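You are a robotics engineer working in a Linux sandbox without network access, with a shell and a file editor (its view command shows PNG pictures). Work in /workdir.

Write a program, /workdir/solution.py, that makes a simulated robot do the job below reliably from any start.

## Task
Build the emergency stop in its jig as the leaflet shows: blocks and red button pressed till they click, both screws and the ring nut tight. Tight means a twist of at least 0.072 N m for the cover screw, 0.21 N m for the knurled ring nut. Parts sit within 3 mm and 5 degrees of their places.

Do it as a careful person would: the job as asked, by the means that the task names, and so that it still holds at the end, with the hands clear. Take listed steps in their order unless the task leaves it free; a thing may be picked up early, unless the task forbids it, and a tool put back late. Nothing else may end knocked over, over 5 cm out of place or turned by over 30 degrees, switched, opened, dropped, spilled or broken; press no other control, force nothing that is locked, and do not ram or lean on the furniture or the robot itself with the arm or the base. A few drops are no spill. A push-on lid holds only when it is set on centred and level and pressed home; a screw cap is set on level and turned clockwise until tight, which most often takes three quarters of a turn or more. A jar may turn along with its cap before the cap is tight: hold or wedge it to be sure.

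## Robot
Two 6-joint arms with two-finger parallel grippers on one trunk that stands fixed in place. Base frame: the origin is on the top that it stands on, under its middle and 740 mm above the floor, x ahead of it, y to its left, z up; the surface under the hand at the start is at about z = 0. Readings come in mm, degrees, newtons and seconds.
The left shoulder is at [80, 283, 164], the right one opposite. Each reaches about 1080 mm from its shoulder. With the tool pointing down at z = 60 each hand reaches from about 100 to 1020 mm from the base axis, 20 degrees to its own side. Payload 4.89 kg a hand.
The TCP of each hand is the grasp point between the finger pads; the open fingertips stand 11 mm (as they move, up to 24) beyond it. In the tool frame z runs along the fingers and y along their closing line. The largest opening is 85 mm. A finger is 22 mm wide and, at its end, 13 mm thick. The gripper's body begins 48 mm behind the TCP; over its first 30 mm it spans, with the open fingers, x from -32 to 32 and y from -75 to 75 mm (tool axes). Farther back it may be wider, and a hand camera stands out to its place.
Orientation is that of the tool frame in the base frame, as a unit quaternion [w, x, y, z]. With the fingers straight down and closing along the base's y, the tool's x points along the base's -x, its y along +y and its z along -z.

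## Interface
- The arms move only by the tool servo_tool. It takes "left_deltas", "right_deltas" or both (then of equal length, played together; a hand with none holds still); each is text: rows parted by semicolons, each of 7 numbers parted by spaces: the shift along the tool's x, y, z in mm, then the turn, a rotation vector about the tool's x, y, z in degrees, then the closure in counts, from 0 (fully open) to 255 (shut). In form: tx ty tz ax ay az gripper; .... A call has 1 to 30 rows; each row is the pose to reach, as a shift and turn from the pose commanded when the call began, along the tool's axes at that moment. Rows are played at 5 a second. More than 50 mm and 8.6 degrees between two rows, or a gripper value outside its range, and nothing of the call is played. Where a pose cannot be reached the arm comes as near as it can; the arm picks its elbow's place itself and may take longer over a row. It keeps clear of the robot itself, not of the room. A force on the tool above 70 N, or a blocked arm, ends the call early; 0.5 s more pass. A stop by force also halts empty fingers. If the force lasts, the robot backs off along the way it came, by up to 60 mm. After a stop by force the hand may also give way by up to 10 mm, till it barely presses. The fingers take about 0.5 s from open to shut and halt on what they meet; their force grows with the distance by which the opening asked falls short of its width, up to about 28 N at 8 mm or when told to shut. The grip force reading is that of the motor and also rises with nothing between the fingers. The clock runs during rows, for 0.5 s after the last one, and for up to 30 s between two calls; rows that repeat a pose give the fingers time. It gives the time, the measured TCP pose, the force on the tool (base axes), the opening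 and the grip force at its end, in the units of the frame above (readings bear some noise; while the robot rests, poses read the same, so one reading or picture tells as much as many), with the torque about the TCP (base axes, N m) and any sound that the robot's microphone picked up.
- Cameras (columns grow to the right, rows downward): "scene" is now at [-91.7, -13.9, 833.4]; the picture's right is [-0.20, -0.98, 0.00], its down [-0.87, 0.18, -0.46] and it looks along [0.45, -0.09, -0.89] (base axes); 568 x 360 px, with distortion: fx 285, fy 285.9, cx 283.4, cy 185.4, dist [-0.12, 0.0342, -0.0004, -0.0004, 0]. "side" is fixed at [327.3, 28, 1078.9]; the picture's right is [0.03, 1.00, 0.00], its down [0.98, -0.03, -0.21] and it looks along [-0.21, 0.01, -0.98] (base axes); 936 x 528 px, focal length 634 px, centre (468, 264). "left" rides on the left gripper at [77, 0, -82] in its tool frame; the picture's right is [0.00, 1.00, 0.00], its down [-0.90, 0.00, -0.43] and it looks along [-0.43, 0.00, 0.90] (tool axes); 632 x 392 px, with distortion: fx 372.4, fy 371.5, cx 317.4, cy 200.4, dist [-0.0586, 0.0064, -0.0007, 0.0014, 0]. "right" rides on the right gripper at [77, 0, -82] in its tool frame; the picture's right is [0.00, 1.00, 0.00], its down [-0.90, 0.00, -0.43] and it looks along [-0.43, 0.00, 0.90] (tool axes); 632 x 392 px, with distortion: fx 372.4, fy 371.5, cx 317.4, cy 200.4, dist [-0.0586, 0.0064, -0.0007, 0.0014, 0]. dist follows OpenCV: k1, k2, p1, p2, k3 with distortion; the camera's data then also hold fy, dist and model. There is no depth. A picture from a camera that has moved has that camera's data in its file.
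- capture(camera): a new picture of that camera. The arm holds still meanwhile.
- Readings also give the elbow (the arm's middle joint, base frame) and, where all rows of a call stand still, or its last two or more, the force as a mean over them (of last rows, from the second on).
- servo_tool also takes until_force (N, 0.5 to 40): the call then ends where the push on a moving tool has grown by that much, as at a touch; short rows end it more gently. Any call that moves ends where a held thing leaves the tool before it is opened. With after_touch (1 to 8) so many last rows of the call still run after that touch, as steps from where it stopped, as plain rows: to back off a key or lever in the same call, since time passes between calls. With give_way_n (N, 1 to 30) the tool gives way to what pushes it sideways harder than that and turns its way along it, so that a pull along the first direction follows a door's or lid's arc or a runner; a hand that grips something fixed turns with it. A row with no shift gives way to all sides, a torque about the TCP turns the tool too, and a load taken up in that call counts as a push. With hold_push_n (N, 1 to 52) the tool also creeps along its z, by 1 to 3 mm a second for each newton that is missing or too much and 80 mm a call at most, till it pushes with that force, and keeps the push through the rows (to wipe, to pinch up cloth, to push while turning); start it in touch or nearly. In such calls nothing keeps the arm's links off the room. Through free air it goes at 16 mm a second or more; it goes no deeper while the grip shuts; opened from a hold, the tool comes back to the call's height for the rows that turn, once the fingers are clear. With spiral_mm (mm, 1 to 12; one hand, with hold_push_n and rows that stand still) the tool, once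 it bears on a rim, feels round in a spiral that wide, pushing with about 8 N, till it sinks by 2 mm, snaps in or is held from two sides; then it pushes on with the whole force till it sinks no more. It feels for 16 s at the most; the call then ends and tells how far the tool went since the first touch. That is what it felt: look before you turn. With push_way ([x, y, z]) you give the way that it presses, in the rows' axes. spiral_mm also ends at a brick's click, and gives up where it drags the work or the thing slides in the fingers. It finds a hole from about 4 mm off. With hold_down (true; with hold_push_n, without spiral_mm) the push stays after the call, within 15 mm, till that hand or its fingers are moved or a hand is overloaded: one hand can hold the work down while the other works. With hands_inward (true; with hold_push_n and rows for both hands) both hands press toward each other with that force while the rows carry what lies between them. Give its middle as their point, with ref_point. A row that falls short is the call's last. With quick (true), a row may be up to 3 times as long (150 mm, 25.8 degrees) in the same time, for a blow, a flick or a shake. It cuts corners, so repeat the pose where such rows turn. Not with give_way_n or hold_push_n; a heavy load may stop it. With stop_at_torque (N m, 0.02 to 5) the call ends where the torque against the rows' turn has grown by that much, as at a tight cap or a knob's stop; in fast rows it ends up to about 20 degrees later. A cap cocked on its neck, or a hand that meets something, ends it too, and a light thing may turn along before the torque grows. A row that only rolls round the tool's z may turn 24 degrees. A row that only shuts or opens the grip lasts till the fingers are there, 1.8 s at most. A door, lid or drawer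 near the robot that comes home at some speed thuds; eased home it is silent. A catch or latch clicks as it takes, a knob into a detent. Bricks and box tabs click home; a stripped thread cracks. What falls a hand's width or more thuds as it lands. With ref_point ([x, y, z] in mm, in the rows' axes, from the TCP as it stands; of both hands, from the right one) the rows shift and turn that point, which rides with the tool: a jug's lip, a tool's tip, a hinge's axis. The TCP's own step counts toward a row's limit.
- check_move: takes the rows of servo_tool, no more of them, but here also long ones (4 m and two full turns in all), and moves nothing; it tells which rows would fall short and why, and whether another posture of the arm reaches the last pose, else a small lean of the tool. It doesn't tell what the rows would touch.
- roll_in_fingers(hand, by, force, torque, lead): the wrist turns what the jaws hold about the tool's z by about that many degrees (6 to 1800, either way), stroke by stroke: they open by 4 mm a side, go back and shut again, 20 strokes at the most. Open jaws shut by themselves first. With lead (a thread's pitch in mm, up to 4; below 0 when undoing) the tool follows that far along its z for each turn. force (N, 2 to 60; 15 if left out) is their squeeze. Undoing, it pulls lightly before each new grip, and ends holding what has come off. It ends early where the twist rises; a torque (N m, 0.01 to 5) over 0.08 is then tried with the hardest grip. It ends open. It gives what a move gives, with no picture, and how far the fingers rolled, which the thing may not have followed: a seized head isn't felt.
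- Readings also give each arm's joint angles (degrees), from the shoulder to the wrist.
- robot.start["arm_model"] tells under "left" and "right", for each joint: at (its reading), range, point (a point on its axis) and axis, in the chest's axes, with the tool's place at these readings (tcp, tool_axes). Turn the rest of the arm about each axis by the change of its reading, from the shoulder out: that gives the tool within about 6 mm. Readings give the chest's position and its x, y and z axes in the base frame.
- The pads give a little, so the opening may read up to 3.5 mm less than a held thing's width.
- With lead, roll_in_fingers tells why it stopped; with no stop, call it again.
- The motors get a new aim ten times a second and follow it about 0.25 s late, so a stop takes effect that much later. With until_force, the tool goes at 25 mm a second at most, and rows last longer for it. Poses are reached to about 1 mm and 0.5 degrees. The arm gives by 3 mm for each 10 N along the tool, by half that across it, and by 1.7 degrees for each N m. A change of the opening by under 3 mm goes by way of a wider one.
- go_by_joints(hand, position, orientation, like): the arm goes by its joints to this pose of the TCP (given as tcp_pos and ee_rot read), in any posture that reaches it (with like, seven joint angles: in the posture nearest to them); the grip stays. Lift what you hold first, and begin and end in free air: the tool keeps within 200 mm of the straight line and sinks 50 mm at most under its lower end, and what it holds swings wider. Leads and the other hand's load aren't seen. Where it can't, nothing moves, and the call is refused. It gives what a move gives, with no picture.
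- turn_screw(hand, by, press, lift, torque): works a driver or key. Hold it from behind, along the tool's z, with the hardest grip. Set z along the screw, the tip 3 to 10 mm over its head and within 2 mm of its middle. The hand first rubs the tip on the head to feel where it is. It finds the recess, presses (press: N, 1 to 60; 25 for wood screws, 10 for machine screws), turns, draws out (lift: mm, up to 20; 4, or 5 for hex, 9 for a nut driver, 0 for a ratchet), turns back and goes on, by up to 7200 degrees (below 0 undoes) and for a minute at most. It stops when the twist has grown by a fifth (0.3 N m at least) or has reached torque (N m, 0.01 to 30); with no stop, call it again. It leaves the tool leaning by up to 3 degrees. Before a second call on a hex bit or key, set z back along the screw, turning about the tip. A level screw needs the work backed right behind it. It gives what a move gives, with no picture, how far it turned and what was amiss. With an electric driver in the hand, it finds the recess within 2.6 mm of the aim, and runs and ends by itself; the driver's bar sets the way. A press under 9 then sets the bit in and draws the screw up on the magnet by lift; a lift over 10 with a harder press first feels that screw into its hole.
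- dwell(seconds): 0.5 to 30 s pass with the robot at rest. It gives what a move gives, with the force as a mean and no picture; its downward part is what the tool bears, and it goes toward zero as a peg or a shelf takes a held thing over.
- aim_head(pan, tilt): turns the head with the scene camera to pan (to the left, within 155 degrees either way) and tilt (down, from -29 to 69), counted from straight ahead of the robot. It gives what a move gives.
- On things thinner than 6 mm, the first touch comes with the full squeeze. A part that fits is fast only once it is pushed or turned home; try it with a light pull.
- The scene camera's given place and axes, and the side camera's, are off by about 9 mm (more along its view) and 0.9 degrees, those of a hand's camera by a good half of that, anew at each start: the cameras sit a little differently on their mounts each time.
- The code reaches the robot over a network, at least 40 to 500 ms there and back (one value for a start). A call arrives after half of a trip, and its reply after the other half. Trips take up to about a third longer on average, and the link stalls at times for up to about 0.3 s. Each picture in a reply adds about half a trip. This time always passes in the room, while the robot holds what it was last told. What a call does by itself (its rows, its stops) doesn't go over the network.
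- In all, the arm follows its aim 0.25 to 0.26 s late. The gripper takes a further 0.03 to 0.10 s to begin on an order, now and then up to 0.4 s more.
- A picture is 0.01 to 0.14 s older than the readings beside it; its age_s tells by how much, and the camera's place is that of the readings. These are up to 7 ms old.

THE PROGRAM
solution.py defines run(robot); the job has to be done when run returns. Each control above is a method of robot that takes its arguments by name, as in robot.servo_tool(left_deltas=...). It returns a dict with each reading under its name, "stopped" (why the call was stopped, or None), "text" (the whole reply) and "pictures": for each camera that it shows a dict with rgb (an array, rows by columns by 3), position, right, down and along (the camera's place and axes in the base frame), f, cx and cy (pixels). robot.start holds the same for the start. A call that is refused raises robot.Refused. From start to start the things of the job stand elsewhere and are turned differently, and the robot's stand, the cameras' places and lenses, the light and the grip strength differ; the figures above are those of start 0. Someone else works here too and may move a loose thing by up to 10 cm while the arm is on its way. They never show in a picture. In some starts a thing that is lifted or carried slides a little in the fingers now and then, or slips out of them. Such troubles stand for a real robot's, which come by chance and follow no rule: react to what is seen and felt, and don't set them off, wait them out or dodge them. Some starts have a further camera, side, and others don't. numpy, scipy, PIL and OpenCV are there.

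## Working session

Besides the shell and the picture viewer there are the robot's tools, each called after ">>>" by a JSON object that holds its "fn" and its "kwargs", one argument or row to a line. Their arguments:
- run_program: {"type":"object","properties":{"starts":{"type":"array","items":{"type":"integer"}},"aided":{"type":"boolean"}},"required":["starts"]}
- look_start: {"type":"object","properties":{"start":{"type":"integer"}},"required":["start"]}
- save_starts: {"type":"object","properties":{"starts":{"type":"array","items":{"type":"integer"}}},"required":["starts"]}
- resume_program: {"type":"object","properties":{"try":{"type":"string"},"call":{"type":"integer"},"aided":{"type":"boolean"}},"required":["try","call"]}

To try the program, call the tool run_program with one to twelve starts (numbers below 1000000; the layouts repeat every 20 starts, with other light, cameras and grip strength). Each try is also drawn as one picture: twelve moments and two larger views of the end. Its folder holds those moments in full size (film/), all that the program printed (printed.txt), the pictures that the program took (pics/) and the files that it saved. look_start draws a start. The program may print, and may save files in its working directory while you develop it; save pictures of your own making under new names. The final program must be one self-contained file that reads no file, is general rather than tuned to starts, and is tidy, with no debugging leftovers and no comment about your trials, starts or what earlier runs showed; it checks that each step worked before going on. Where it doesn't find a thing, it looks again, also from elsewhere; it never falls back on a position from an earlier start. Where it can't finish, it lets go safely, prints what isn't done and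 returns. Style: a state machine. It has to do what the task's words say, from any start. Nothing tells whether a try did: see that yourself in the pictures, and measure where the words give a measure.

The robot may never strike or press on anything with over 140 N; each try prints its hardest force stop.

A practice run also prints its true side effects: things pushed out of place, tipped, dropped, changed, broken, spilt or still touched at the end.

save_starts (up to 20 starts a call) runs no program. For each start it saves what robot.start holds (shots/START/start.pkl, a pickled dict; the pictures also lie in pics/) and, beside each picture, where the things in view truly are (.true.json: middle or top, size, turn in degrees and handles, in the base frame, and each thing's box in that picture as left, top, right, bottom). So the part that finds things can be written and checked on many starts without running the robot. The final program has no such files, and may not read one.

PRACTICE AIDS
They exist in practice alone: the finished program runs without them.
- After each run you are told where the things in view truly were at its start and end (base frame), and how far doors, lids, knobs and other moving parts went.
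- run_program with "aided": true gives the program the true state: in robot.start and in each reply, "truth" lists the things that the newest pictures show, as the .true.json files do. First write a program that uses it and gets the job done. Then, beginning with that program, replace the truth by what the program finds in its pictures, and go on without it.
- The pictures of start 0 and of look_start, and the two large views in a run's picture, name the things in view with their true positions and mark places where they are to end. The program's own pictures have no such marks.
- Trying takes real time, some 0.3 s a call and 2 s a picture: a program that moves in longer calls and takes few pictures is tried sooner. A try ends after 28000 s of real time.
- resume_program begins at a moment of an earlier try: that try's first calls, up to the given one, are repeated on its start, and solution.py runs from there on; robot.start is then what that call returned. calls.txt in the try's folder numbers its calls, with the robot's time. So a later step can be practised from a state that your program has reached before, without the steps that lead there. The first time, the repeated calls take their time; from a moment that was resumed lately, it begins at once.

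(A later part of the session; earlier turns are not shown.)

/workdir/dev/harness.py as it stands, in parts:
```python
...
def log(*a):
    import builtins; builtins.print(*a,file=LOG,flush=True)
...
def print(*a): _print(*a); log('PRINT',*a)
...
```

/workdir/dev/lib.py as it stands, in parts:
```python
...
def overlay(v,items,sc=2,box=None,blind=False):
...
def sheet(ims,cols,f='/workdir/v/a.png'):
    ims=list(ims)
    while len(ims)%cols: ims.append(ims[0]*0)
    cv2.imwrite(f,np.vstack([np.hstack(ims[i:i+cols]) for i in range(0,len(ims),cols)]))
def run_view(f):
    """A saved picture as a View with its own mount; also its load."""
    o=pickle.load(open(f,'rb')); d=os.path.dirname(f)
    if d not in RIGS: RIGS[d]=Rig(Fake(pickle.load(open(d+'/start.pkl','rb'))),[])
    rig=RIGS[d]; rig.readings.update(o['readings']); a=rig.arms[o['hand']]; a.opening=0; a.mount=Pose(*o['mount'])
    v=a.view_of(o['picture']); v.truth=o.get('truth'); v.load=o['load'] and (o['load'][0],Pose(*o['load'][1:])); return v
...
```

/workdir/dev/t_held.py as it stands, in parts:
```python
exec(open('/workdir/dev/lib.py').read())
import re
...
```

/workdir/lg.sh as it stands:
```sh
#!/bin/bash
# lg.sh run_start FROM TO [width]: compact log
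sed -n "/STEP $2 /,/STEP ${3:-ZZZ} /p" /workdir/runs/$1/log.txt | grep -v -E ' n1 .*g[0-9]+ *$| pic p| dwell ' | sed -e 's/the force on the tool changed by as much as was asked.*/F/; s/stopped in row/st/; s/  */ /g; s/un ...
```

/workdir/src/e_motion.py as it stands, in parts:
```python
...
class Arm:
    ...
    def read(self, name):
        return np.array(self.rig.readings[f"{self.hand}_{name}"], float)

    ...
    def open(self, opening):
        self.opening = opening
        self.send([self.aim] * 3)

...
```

```bash
cd /workdir && for s in 2 3 11; do echo == $s; ./lg.sh 043_start$s BUTTON ZZZ 200 | grep -E 'PRINT|FORCED|confirm|grip|examine|heard|spot.*array|finds.*\(' | head -16; ls runs/043_start$s | grep BUTTON; done; grep -n -A28 'FORCED DROP red' runs/043_start2/log.txt | grep -E 'pic|spot|exam'| cut -c1-150
```

```text
== 2
 grip red button right y60 l0 w40 o58.0 c6 end [170.1 -50.1 112. ] y60 l0
 confirm red button [205.2 245.1 38. ] y90.1 t0 TRUE [205. 245. 38.] y-90.0 t0 err [0.2 0.1 0. ]
FORCED DROP red button [183.1 68. 127.1]
PRINT Trouble with BUTTON: forced red button
 finds red button [(0.95, 0.66)]
 spot red button (array([190.1, 76.5, 14.3]), -92, 60)
 examine red button None
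 finds red button [(0.96, 0.7)]
 spot red button (array([181.9, 65.4, 14.3]), 18, 60)
 examine red button None
PRINT Trouble with BUTTON: the red button is nowhere to be seen
 finds red button [(0.95, 0.61)]
 spot red button (array([190.3, 76.7, 14.3]), -93, 60)
 examine red button None
 finds red button [(0.9, 0.55)]
 spot red button (array([182.7, 72.4, 14.3]), -39, 60)
job_0140_BUTTON.pkl
job_0147_BUTTON.pkl
job_0235_BUTTON.pkl
job_0336_BUTTON.pkl
job_0427_BUTTON.pkl
job_0525_BUTTON.pkl
== 3
 grip red button left y135 l0 w40 o58.0 c6 end [129.9 50.1 112. ] y135 l0
 confirm red button [ 94.8 -245. 38. ] y90.1 t0 TRUE [ 95. -245. 38.] y90.0 t0 err [-0.2 0. 0. ]
FORCED DROP red button [116.4 -69. 125.8]
PRINT Trouble with BUTTON: forced red button
 finds red button [(0.9, 0.76)]
 spot red button (array([ 208.9, -133.4, 14.3]), -46, 60)
 examine red button [ 209.9 -134. 14.1] y-62.1 t54 TRUE [ 210. -134. 14.] y-60.0 t57 err [-0.1 0. 0.1]
 grip red button None
 grip red button None
 grip red button None
 grip red button None
PRINT Trouble with BUTTON: no hand can bring the red button to its place
PRINT Trouble with BUTTON: the red button is nowhere to be seen
 finds red button [(0.89, 0.76)]
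 spot red button (array([ 209.2, -133.3, 14.3]), -48, 60)
 examine red button [ 209.8 -133.9 13.6] y-61.9 t54 TRUE [ 210. -134. 14.] y-60.0 t57 err [-0.2 0.1 -0.4]
job_0189_BUTTON.pkl
job_0196_BUTTON.pkl
job_0217_BUTTON.pkl
job_0292_BUTTON.pkl
job_0312_BUTTON.pkl
job_0397_BUTTON.pkl
== 11
 grip red button right y30 l0 w40 o58.0 c6 end [ 220. -100.1 112. ] y30 l0
 confirm red button [254.9 194.9 38. ] y90.1 t0 TRUE [255. 195. 38.] y-90.0 t0 err [-0.1 -0.1 0. ]
FORCED DROP red button [226. -41.7 132.2]
PRINT Trouble with BUTTON: forced red button
 finds red button [(0.92, 0.64)]
 spot red button (array([259.1, 6.1, 14.3]), -45, 60)
 examine red button [259.5 5.7 14.3] y-45.4 t60 TRUE [260. 5. 14.] y-120.0 t57 err [-0.5 0.7 0.3]
 grip red button None
 grip red button None
 grip red button None
 grip red button None
PRINT Trouble with BUTTON: no hand can bring the red button to its place
PRINT Trouble with BUTTON: the red button is nowhere to be seen
 finds red button [(0.89, 0.67)]
 spot red button (array([259. , 5.3, 14.3]), -44, 60)
 examine red button [259.3 5.8 14.3] y-45.1 t60 TRUE [260. 5. 14.] y-120.0 t57 err [-0.7 0.8 0.3]
job_0238_BUTTON.pkl
job_0246_BUTTON.pkl
job_0262_BUTTON.pkl
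job_0337_BUTTON.pkl
job_0357_BUTTON.pkl
job_0438_BUTTON.pkl
227-  #149 pic p037 right
229- spot red button (array([190.1,  76.5,  14.3]), -92, 60)
231-  #151 pic p038 right
233-  #153 pic p039 right
236-  #156 pic p040 right
237- examine red button None
239- spot red button False
241-  #158 pic p041 right
243- spot red button False
245-  #160 pic p042 right
247- spot red button False
250-  #163 pic p043 right
```

```bash
cd /workdir && export OMP_NUM_THREADS=1 OPENBLAS_NUM_THREADS=1 && cat > /tmp/t3.py <<'EOF'
exec(open('/workdir/dev/lib.py').read())
import re
def after(run,key,n,skip=0):
    L=open(f'/workdir/runs/{run}/log.txt').read(); i=L.index(key)
    return re.findall(r'pic (p\d+)',L[i:])[skip:skip+n]
ims=[]
for run,key,skip in (('043_start2','FORCED DROP red',1),('043_start3','FORCED DROP red',1),('043_start11','FORCED DROP red',1),('043_start14','has left the left hand',0),('043_start17','FORCED DROP ring nut',0),('043_start19','FORCED DROP cover',0)):
    P=after(run,key,3,skip); print(run,P)
    for p in P:
        v=run_view(f'/workdir/runs/{run}/{p}.pkl'); ims.append(cv2.resize(overlay(v,[],1),None,fx=.8,fy=.8,interpolation=cv2.INTER_AREA))
sheet(ims,3)
EOF
python3 /tmp/t3.py
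```

```text
043_start2 ['p038', 'p039', 'p040']
043_start3 ['p055', 'p056', 'p057']
043_start11 ['p065', 'p066', 'p067']
043_start14 ['p038', 'p039', 'p040']
043_start17 ['p041', 'p042', 'p043']
043_start19 ['p017', 'p018', 'p019']
```

View /workdir/v/a.png

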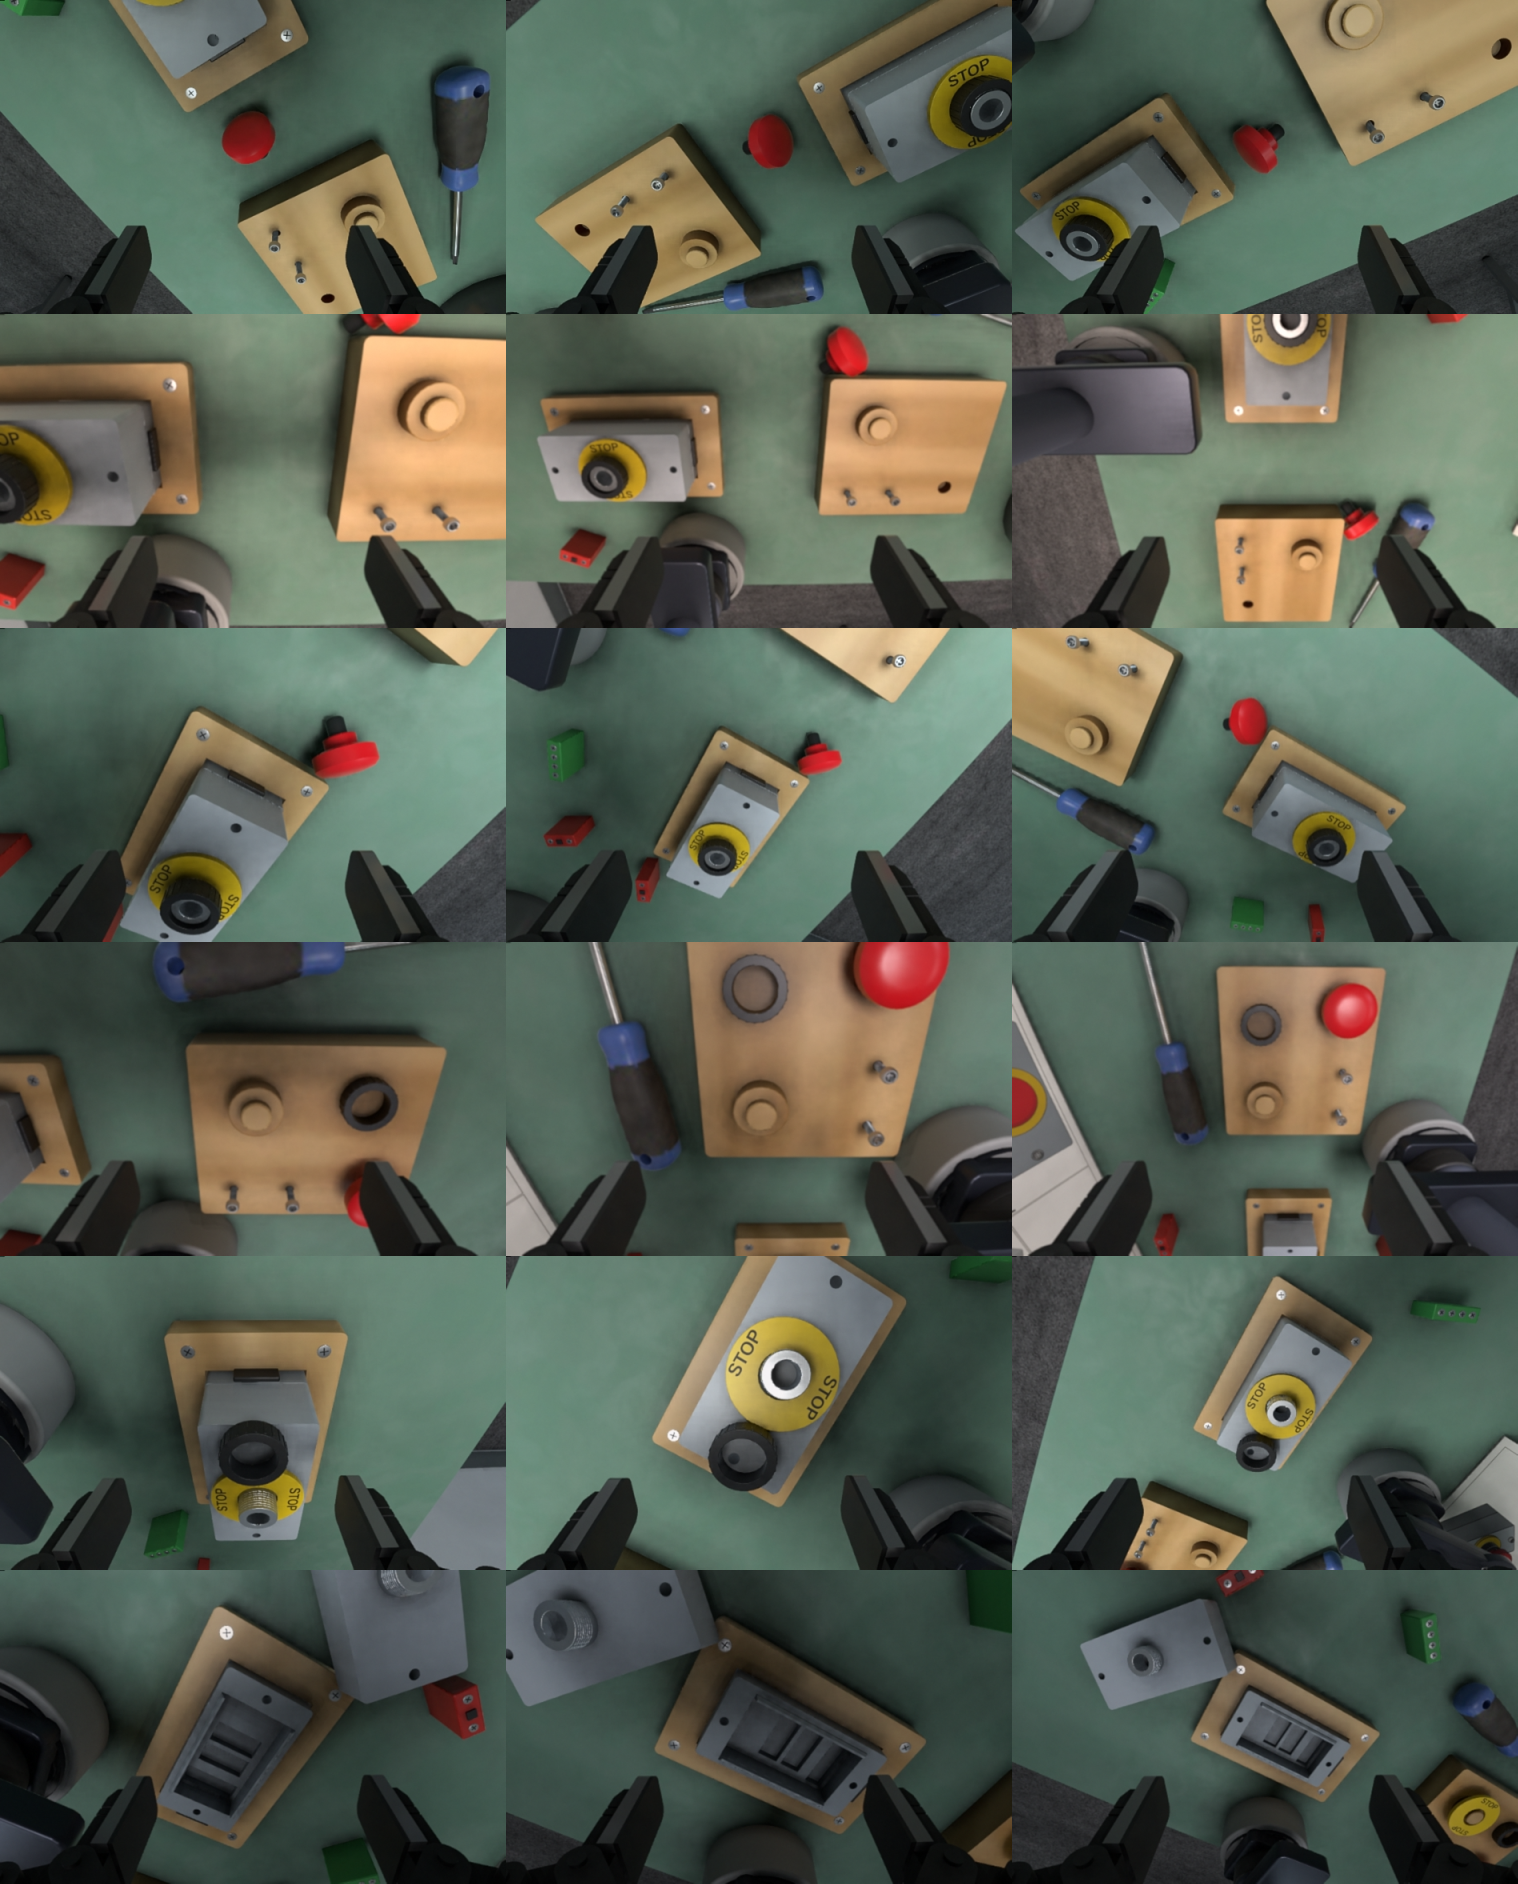

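```bash
cd /workdir && python3 - <<'EOF'
import glob,re
for f in sorted(glob.glob('/workdir/runs/0[34]*/log.txt')):
    L=open(f).read().split('\n'); step=''
    for i,l in enumerate(L):
        if l.startswith('STEP'): step=l.split()[1]
        if 'held thing left' in l or ('has left the' in l and not any('held thing left' in x for x in L[i-3:i])):
            prev=[x for x in L[max(0,i-6):i] if 'servo' in x][-1:]
            g=lambda x:re.sub(r' +',' ',re.sub(r' F\[.*?\]','',x))[:100]
            print(f.split('/')[3],step,'|',g(prev[0])[:60] if prev else '','|',g(l).replace('stopped in row','st'))
EOF
```

```text
034_start2 TIGHTEN_FIRST_SCREW |  #199 t514 servo l n5 [ 47.7 156.2 71.3] y-103 l7.8 w0.1 g30 | PRINT Trouble with tightening the first screw: the screwdriver has left the left hand
036_start3 FIRST_CONTACT |  #51 t155 servo r n5 [265.5 67. 93.9] y-50 l0.1 w32.0 g36  |  #52 t158 servo r n20 [218.8 60.2 100.2] y-1 l0.2 w0.1 g30 st 8 (right hand): the held t
036_start6 TIGHTEN_FIRST_SCREW |  #241 t835 servo l n3 [ 267.2 -186.4 26.1] y69 l0.1 w32.7 g3 |  #242 t837 servo l n5 [ 267.2 -186.1 70.9] y69 l0.1 w0.2 g25 st 5 (left hand): the held 
036_start6 TIGHTEN_SECOND_SCREW |  #541 t1478 servo l n6 [427. 285.6 430.8] y-13 l0.2 w51.1 g0 |  #542 t1483 servo r n16 [379.3 94.5 342.5] y90 l45.0 w0.0 g24 heard: thud | st 16 (right
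038_start3 FIRST_CONTACT |  #48 t145 servo r n5 [265. 68.1 94.8] y-51 l0.1 w31.8 g37  |  #49 t148 servo r n20 [199.3 55.8 102.7] y18 l0.6 w0.0 g30 st 11 (right hand): the held 
038_start3 COVER |  #155 t387 servo r n5 [177.9 264. 77.8] y115 l0.2 w58.1 g36  |  #156 t391 servo r n22 [158.4 174.8 110. ] y30 l0.2 w0.0 g29 st 15 (right hand): the hel
038_start6 TERMINAL |  #81 t211 servo r n5 [302.5 -0.8 93.7] y103 l0.3 w37.9 g31  |  #82 t214 servo r n8 [128.2 19.6 111. ] y90 l0.7 w0.0 g25 st 8 (right hand): the held th
039_start13 COVER |  #99 t284 servo r n5 [290.9 141. 77.8] y133 l0.2 w58.1 g41  |  #100 t286 servo r n8 [138.1 53.8 99.8] y93 l0.3 w0.0 g32 st 8 (right hand): the held th
039_start15 NUT |  #386 t1052 servo l n5 [ 159.6 -236.3 100.1] y0 l0.1 w31.7 g |  #387 t1057 servo l n21 [139.4 -47.9 112.3] y-118 l0.6 w0.0 g32 st 17 (left hand): the h
039_start16 FIRST_CONTACT |  #49 t174 servo l n5 [ 252.3 -402. 95.8] y-58 l0.3 w31.2 g0  |  #50 t176 servo l n21 [ 252.4 -401.7 96. ] y-58 l0.3 w0.0 g30 st 1 (left hand): the held
040_start103 SECOND_CONTACT |  #65 t183 servo r n5 [ 110.6 -133.1 429.4] y78 l0.1 w41.2 g0 |  #66 t186 servo l n11 [ 99.6 80. 106.7] y-71 l0.2 w0.1 g19 st 8 (left hand): the held th
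040_start103 TIGHTEN_FIRST_SCREW |  #259 t855 servo l n11 [360.6 168.5 430.5] y-32 l0.2 w50.4 g |  #260 t858 servo r n14 [207. -40.1 269.8] y148 l19.7 w0.2 g20 heard: thud | st 8 (right 
040_start103 NUT |  #483 t1233 servo l n5 [ 160.5 -237.2 100. ] y-166 l0.2 w31. |  #484 t1237 servo l n12 [129.8 36.1 119.7] y-136 l0.8 w0.0 g19 st 11 (left hand): the he
040_start108 TIGHTEN_SECOND_SCREW |  #2121 t2786 servo l n1 [ 46.7 -139.7 254.3] y110 l9.4 w31.9 |  #2122 t2788 servo l n20 [ 86. -127. 263.4] y152 l4.6 w0.1 g24 st 8 (left hand): the hel
040_start11 TIGHTEN_FIRST_SCREW |  #231 t867 servo l n5 [99.8 91. 71.5] y-92 l0.1 w0.0 g25  | PRINT Trouble with tightening the first screw: the screwdriver has left the left hand
040_start16 FIRST_CONTACT |  #49 t168 servo l n5 [ 252.9 -401.5 95.2] y-59 l0.0 w32.0 g4 |  #50 t172 servo l n21 [ 236.4 -194.3 102.6] y16 l0.5 w0.0 g34 st 11 (left hand): the hel
040_start18 TERMINAL |  #101 t251 servo r n1 [130.1 25.3 67.5] y90 l15.4 w37.6 g26  |  #102 t254 servo r n16 [106.1 42. 89.3] y73 l13.3 w0.0 g18 heard: pop | st 5 (right hand
040_start2 SECOND_SCREW |  #170 t485 servo r n5 [210.3 190.3 104.5] y30 l0.1 w8.8 g40  |  #171 t489 servo r n23 [182.4 -16. 154.4] y-77 l0.4 w0.0 g33 st 15 (right hand): the hel
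040_start8 TIGHTEN_FIRST_SCREW |  #193 t754 servo r n27 [290. 56.8 147. ] y-84 l45.7 w32.3 g3 |  #194 t756 servo r n3 [300. 51.5 149.4] y-90 l47.8 w0.0 g30 st 3 (right hand): the held 
042_start205 TIGHTEN_FIRST_SCREW |  #222 t772 servo l n10 [436.1 105.1 430.7] y-44 l0.2 w51.7 g |  #223 t775 servo r n14 [166.2 -11.5 272.6] y163 l6.3 w0.2 g19 st 12 (right hand): the he
042_start205 RING |  #497 t1373 servo l n5 [ 158.5 -165.1 106.5] y45 l0.2 w51.9  |  #498 t1376 servo l n9 [142.4 -40. 111.8] y45 l0.6 w0.1 g17 st 6 (left hand): the held t
042_start207 NUT |  #390 t1279 servo l n5 [ 159. -247.6 99.4] y0 l0.1 w31.2 g34 |  #391 t1285 servo l n21 [134. 1.5 117.7] y-151 l0.4 w0.0 g28 heard: thud | st 21 (left h
042_start208 NUT |  #458 t1338 servo r n5 [152.1 226.2 101.4] y-150 l0.1 w32.0  |  #459 t1343 servo r n23 [164.6 17.5 125.7] y97 l0.3 w0.5 g31 st 18 (right hand): the hel
042_start209 RETURN_DRIVER |  #375 t1077 servo r n12 [510.7 -41.6 429.8] y-93 l0.2 w51.9  |  #376 t1080 servo l n24 [291.1 -14.8 188.1] y13 l28.2 w0.0 g36 st 10 (left hand): the he
042_start210 TIGHTEN_FIRST_SCREW |  #221 t711 servo l n3 [312.4 -94.1 26.3] y104 l0.2 w32.6 g44 |  #222 t713 servo l n5 [313.9 -93.9 72.7] y104 l0.1 w0.3 g36 st 5 (left hand): the held t
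042_start211 TIGHTEN_FIRST_SCREW |  #222 t736 servo l n5 [98.6 89.3 71.2] y-92 l0.3 w27.2 g3  |  #223 t738 servo l n11 [98.2 89.4 71.7] y-92 l0.3 w0.0 g32 st 1 (left hand): the held th
043_start14 RING |  #129 t342 servo l n3 [132.4 149.7 117.9] y-120 l1.6 w53.1 g |  #130 t344 servo l n3 [130.9 150.1 117.4] y-120 l0.9 w29.9 g4 st 3 (left hand): the held
043_start3 COVER |  #46 t132 servo r n3 [177.9 265. 32.2] y115 l0.3 w57.9 g36  |  #47 t135 servo r n5 [178. 265.7 76.8] y115 l0.2 w0.1 g26 st 5 (right hand): the held th
043_start3 RING |  #138 t376 servo r n4 [129.7 49.5 107.8] y45 l0.4 w0.0 g25 { | PRINT Trouble with RING: the legend ring has left the right hand
043_start8 COVER |  #52 t158 servo l n5 [ 85. -219.5 77.8] y134 l0.0 w47.1 g0  |  #53 t160 servo l n20 [ 84.8 -219.9 77.9] y134 l0.0 w0.0 g31 st 1 (left hand): the held 
```

```bash
cd /workdir && ./lg.sh 043_start14 RING NUT 190 | grep -v -E 'finds|spot' | sed -n '8,62p'; echo; ./lg.sh 043_start0 BUTTON ZZZ 170 | grep -B14 'not be passed'; echo;  ./lg.sh 043_start11 COVER RING 170 | grep -B14 'not be passed'
```

```text
 #90 t254 l n3 [158.4 -65. 61.1] y90 l0.0 F[0.8 0.6 0.2] w54.0 g42 
 #91 t256 l n5 [158. -64.6 106.2] y90 l0.0 F[-0.2 -0.2 0.1] w54.0 g43 
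 #92 t258 l n7 [129.4 149.8 114.2] y90 l0.3 F[-0.1 -0.7 0.3] w67.8 g0 
FORCED DROP legend ring [129.4 149.8 114.2]
PRINT Trouble with RING: forced legend ring
STEP RING call 92 t258 real 464
 #93 t260 l n3 [131.4 144.5 117.9] y90 l0.1 F[ 0.3 -0.2 0.1] w85.2 g0 
 #95 t265 l n20 [134.4 149.3 117.4] y-69 l0.2 F[ 0.8 -0.5 -0.1] w85.2 g0 
 #96 t269 l n16 [135.1 151.7 117.3] y-180 l0.4 F[ 0.2 -0.3 0. ] w85.2 g0 
 #98 t271 l n5 [156. 31.7 138.1] y180 l0.0 F[ 0. -1.2 -0.3] w85.2 g0 
 #100 t275 l n14 [139.6 42.1 137.5] y-90 l0.3 F[-0.1 0.1 0.2] w85.2 g0 
 #102 t280 l n21 [143.7 17.9 138.3] y74 l0.2 F[-0.3 -0.9 0.4] w85.2 g0 
 #103 t282 l n4 [143.9 15.4 138.2] y90 l0.2 F[ 0. 0.9 -0.2] w85.2 g0 
 examine legend ring [142.1 28.7 2. ] y0.0 t0 TRUE [142. 29. 2.] y99.0 t180 err [ 0.1 -0.3 -0. ]
 grip legend ring left y60 l0 w54 o72.0 c20 end [130. 149.9 86.7] y60 l0
 #105 t288 l n6 [141.9 28.5 96.7] y60 l0.3 F[-0.3 0.2 -1.1] w72.3 g0 
 confirm legend ring [142.3 28.7 2. ] y0.0 t0 TRUE [142. 29. 2.] y99.0 t180 err [ 0.3 -0.3 -0. ]
 #107 t294 l n19 [142.4 28.2 22.1] y60 l0.2 F[-0.1 0. -0.3] w72.3 g0 {'uf': 4} 
 #108 t296 l n3 [142.6 27.5 27.7] y60 l0.1 F[-1.2 2.5 15.6] w0.0 g33 
 #109 t298 l n3 [142.6 27.5 27.7] y60 l0.1 F[ 0.3 -0.3 -0.1] w72.7 g0 
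 #110 t300 l n3 [141.6 29.2 94.7] y60 l0.1 F[ 0.4 0.2 -0.2] w72.7 g0 
 grip legend ring left y-120 l0 w54 o72.0 c19 end [130. 149.9 86.7] y-120 l0
 #111 t306 l n21 [142.5 28.8 95.1] y-105 l0.3 F[ 0. -0.2 0.5] w72.7 g0 
 #112 t308 l n4 [142.4 28.9 95.6] y-120 l0.3 F[-0.6 0.4 0.1] w72.7 g0 
 confirm legend ring [139.1 29.3 2. ] y0.0 t0 TRUE [139. 29. 2.] y99.0 t180 err [ 0.1 0.3 -0. ]
 #114 t314 l n19 [139.1 29.5 21.2] y-120 l0.3 F[ 0.5 -0.5 -0.1] w72.7 g0 {'uf': 4} 
 #115 t315 l n3 [139.2 29.4 22.2] y-120 l0.1 F[-0.5 -0.4 2.9] w53.1 g43 
 #116 t317 l n5 [138.8 29.7 66.3] y-120 l0.0 F[ 0.4 0.5 -0.2] w53.1 g43 
 #117 t320 l n11 [130.7 151. 117.6] y-120 l0.0 F[-0.3 0.6 0.1] w53.1 g43 
 held legend ring d[-0.2 -0.1 0.7] rot[-0.7 -0.2 0. ] a0.83 at[-0.3 -0.1 21.9] tilt 0.8 TRUE [130. 151. 98.] y99.0 t179 err [ 0.4 -0.2 -0.3]
 case [0.36, 0.12, 0.0] 0.18
 #120 t323 l n16 [132.1 148.7 102. ] y-120 l0.7 F[0.4 0.1 0.9] w53.1 g43 {'uf': 4} st 4 (left hand): F
 TAP legend ring False from [ 1.2 -0.9 19. ] to [ 1.6 -1.4 16.1] tool[-0.4 2.1 -0. ]
 #121 t328 l n2 [132. 149.9 85.9] y-120 l1.1 F[0.7 0.5 0.3] w53.1 g43 {hp: 4, 'spiral_mm': 3} the left tool went since the first touch: [-0.3, 1.2, -16.0] | st 2 (left hand): it sank and bea
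SPIRAL legend ring True [ 0.9 -1.6 0. ] [ 1.2 -0.2 0. ] [0.7 0.5 0.3] 5
 #122 t330 l n4 [132. 149.6 104.9] y-120 l1.2 F[-0.3 0.2 -0.7] w53.1 g43 
 #123 t331 l n3 [131.7 149.9 117.7] y-120 l1.2 F[ 0.8 0.1 -0.8] w53.1 g43 
 held legend ring d[-0.1 -0. 0.2] rot[-0.2 -0.3 0. ] a0.78 at[-0.5 -0.1 22.1] tilt 0.5 TRUE [131. 150. 98.] y99.0 t180 err [-0. -0.2 -0.4]
 case [0.99, 0.03, 0.0] 0.12
 #126 t334 l n16 [131.7 151.5 102. ] y-120 l1.0 F[ 0.1 -0.2 0.8] w53.1 g43 {'uf': 4} st 4 (left hand): F
 TAP legend ring False from [ 0.8 2.2 19.1] to [ 1.1 1.5 15.9] tool[1.9 0.2 0. ]
 #127 t340 l n2 [132.5 149.8 85.9] y-120 l1.6 F[0.2 1.7 0.1] w53.1 g42 {hp: 4, 'spiral_mm': 3} the left tool went since the first touch: [0.6, -1.6, -15.9] | st 2 (left hand): it sank and be
SPIRAL legend ring True [-0.1 2.1 0. ] [ 0.9 -0.2 -0.2] [0.2 1.7 0.1] 6
 #128 t341 l n4 [132.5 149.9 105.1] y-120 l1.6 F[ 0.2 -0.1 1.2] w53.1 g42 
 #129 t342 l n3 [132.4 149.7 117.9] y-120 l1.6 F[ 0.3 0.5 -0.5] w53.1 g43 
 #130 t344 l n3 [130.9 150.1 117.4] y-120 l0.9 F[ 0. -0.3 0.1] w29.9 g4 st 3 (left hand): the held thing left the tool; the commanded pose is now the measured one
PRINT Trouble with RING: the left arm was stopped on its way
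 #131 t348 l n10 [158. -64.1 108.2] y180 l1.1 F[-0.1 -0.7 -1. ] w0.3 g34 
PRINT Trouble with emptying the left hand: the legend ring has left the left hand
STEP RING call 131 t348 real 579
 #132 t349 l n3 [163.7 -62.2 117.4] y-180 l0.0 F[-0.2 -1.3 0. ] w84.9 g0 
 #134 t354 l n20 [162.1 -67.3 117.7] y-21 l0.3 F[-0.5 -0.2 -0.8] w84.9 g0 
 #135 t358 l n16 [160.7 -70.4 117.4] y90 l0.3 F[-0.1 -1.7 -0.4] w84.9 g0 
 #137 t360 l n5 [ 159.7 -105.3 199.7] y90 l0.2 F[-0.4 -0.1 0.1] w84.9 g0 
 #139 t364 l n14 [118.4 -67.6 201.2] y0 l0.2 F[0.2 0.5 0.3] w84.9 g0 

 #202 t470 l n23 [ 49.7 -97.8 94.6] y119 l28.0 F[ 0.3 -0.5 -0.1] w58.3 g0 
 confirm red button [ 29.8 -59.7 18. ] y-16.1 t180 TRUE [ 30. -61. 18.] y25.0 t180 err [-0.2 1.3 0. ]
 #204 t476 l n19 [ 33.6 -66.2 26.9] y119 l28.0 F[ 0.3 -0.8 0.2] w58.3 g0 {'uf': 4} 
 #205 t478 l n3 [ 33.7 -66.3 27. ] y119 l28.0 F[-0.3 -0.2 -0.1] w40.1 g28 
 #206 t479 l n5 [ 33.7 -65.2 72.5] y119 l27.9 F[ 0.2 -1.5 -1. ] w39.6 g28 
 #207 t488 l n30 [147.2 38.5 192.7] y-72 l37.5 F[-0.2 -0.4 -0.3] w39.6 g28 
 #208 t493 l n24 [239.1 121.9 259.6] y60 l76.0 F[-0.1 -0.2 -0.8] w39.6 g28 
 held red button d[-2.3 -0.2 2. ] rot[-2.8 7.2 0.2] a0.37 at[-15.1 -0.9 -1.2] tilt 68.7 TRUE [232. 109. 250.] y-26.0 t31 err [1.3 2.5 1.7]
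 #210 t501 r n29 [130.4 -12. 302.5] y-50 l57.3 F[0.3 0.5 0.2] w58.1 g0 
 #211 t503 r n7 [174.4 20.8 293.7] y-78 l68.6 F[ 0.6 -0.4 -0.4] w58.1 g0 
 #212 t508 r n22 [218.8 87. 262.8] y-78 l68.6 F[ 0. -0.2 0. ] w58.1 g0 {'uf': 4} 
 #215 t511 r n3 [216. 84.8 265.7] y-77 l69.3 F[-4.8 -4.8 5.2] w34.8 g28 
 #216 t512 r n3 [217. 85.4 263.3] y-78 l69.1 F[ 0.1 -0.4 -0.1] w58.6 g0 
 #217 t514 r n4 [173.5 19.3 291.8] y-78 l68.9 F[ 0.5 0.2 -0.1] w58.6 g0 
PRINT Trouble with BUTTON: the red button could not be passed from hand to hand

 #83 t242 l n8 [ 320.1 -163.2 127. ] y-132 l0.3 F[-0.5 0. -0.4] w52.5 g0 
 confirm cover [ 298.1 -198.6 29. ] y47.5 t90 TRUE [ 298. -199. 29.] y47.0 t90 err [0.1 0.4 0. ]
 #85 t250 l n19 [ 322.8 -162. 53.6] y-132 l0.3 F[-0.4 -0.4 0.3] w52.5 g0 {'uf': 4} 
 #87 t253 l n3 [ 321.7 -160.8 53.2] y-132 l0.2 F[0.1 0.3 0.5] w34.2 g31 
 #88 t254 l n5 [ 321.9 -159.1 98.5] y-132 l0.2 F[-0.5 1.1 -1. ] w34.2 g31 
 #89 t259 l n14 [343.5 -62.3 175.9] y180 l44.7 F[ 0.4 -0.5 -1.6] w34.2 g31 
 held cover d[ 1. -0.3 3.1] rot[0.2 5.4 0. ] a0.74 at[-43.1 -17.3 27.1] tilt 45.5 TRUE [300. -90. 159.] y5.0 t45 err [0.3 3.2 3. ]
 #91 t265 r n24 [ 292.1 -190.3 425.8] y-31 l24.2 F[ 0.4 -0.2 -0.3] w75.9 g0 
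 #92 t271 r n23 [ 302.5 -152.7 227.4] y-175 l45.5 F[-0.1 -1.5 -0.8] w75.9 g0 
 #93 t276 r n21 [ 301.7 -125.1 199.5] y-10 l45.7 F[-0.2 0.5 0.4] w75.9 g0 {'uf': 4} 
 #94 t280 r n21 [ 301. -109.9 184. ] y82 l45.7 F[ 0.2 -0.5 -0.1] w76.3 g0 {'uf': 4} st 14 (right hand): F
 #95 t281 r n3 [ 301.1 -109.9 184.1] y82 l45.7 F[ 0.2 -0.6 -0.4] w76.1 g0 
 #96 t286 r n21 [ 299.7 -135.9 211.7] y-82 l45.4 F[ 0.1 0.6 -0.1] w76.1 g0 
 #97 t289 r n12 [ 301.1 -152.2 226.2] y-175 l45.6 F[-0.8 -0.2 -0.9] w76.1 g0 
PRINT Trouble with COVER: the cover could not be passed from hand to hand
```

```bash
cd /workdir && export OMP_NUM_THREADS=1 OPENBLAS_NUM_THREADS=1 && cat >> dev/lib.py <<'EOF'
import re
def pics_before(run,key,n=1,which=0):
    L=open(f'/workdir/runs/{run}/log.txt').read(); i=[m.start() for m in re.finditer(re.escape(key),L)][which]
    return [f'/workdir/runs/{run}/{p}.pkl' for p in re.findall(r'pic (p\d+)',L[:i])[-n:]]
def pics_after(run,key,n=1,skip=0,which=0):
    L=open(f'/workdir/runs/{run}/log.txt').read(); i=[m.start() for m in re.finditer(re.escape(key),L)][which]
    return [f'/workdir/runs/{run}/{p}.pkl' for p in re.findall(r'pic (p\d+)',L[i:])[skip:skip+n]]
EOF
cat > /tmp/t3.py <<'EOF'
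exec(open('/workdir/dev/lib.py').read())
F=pics_before('043_start14','held legend')+pics_before('043_start14','examine legend')+pics_before('043_start11','held legend')+pics_after('043_start14','PRINT Trouble with emptying',9,4)
ims=[cv2.resize(overlay(run_view(f),[],1),None,fx=.8,fy=.8,interpolation=cv2.INTER_AREA) for f in F]
print(F); sheet(ims,3)
EOF
python3 /tmp/t3.py
```

```text
['/workdir/runs/043_start14/p036.pkl', '/workdir/runs/043_start14/p033.pkl', '/workdir/runs/043_start11/p057.pkl', '/workdir/runs/043_start14/p042.pkl', '/workdir/runs/043_start14/p043.pkl', '/workdir/runs/043_start14/p044.pkl', '/workdir/runs/043_start14/p045.pkl', '/workdir/runs/043_start14/p046.pkl', '/workdir/runs/043_start14/p047.pkl', '/workdir/runs/043_start14/p048.pkl', '/workdir/runs/043_start14/p049.pkl', '/workdir/runs/043_start14/p050.pkl']
```

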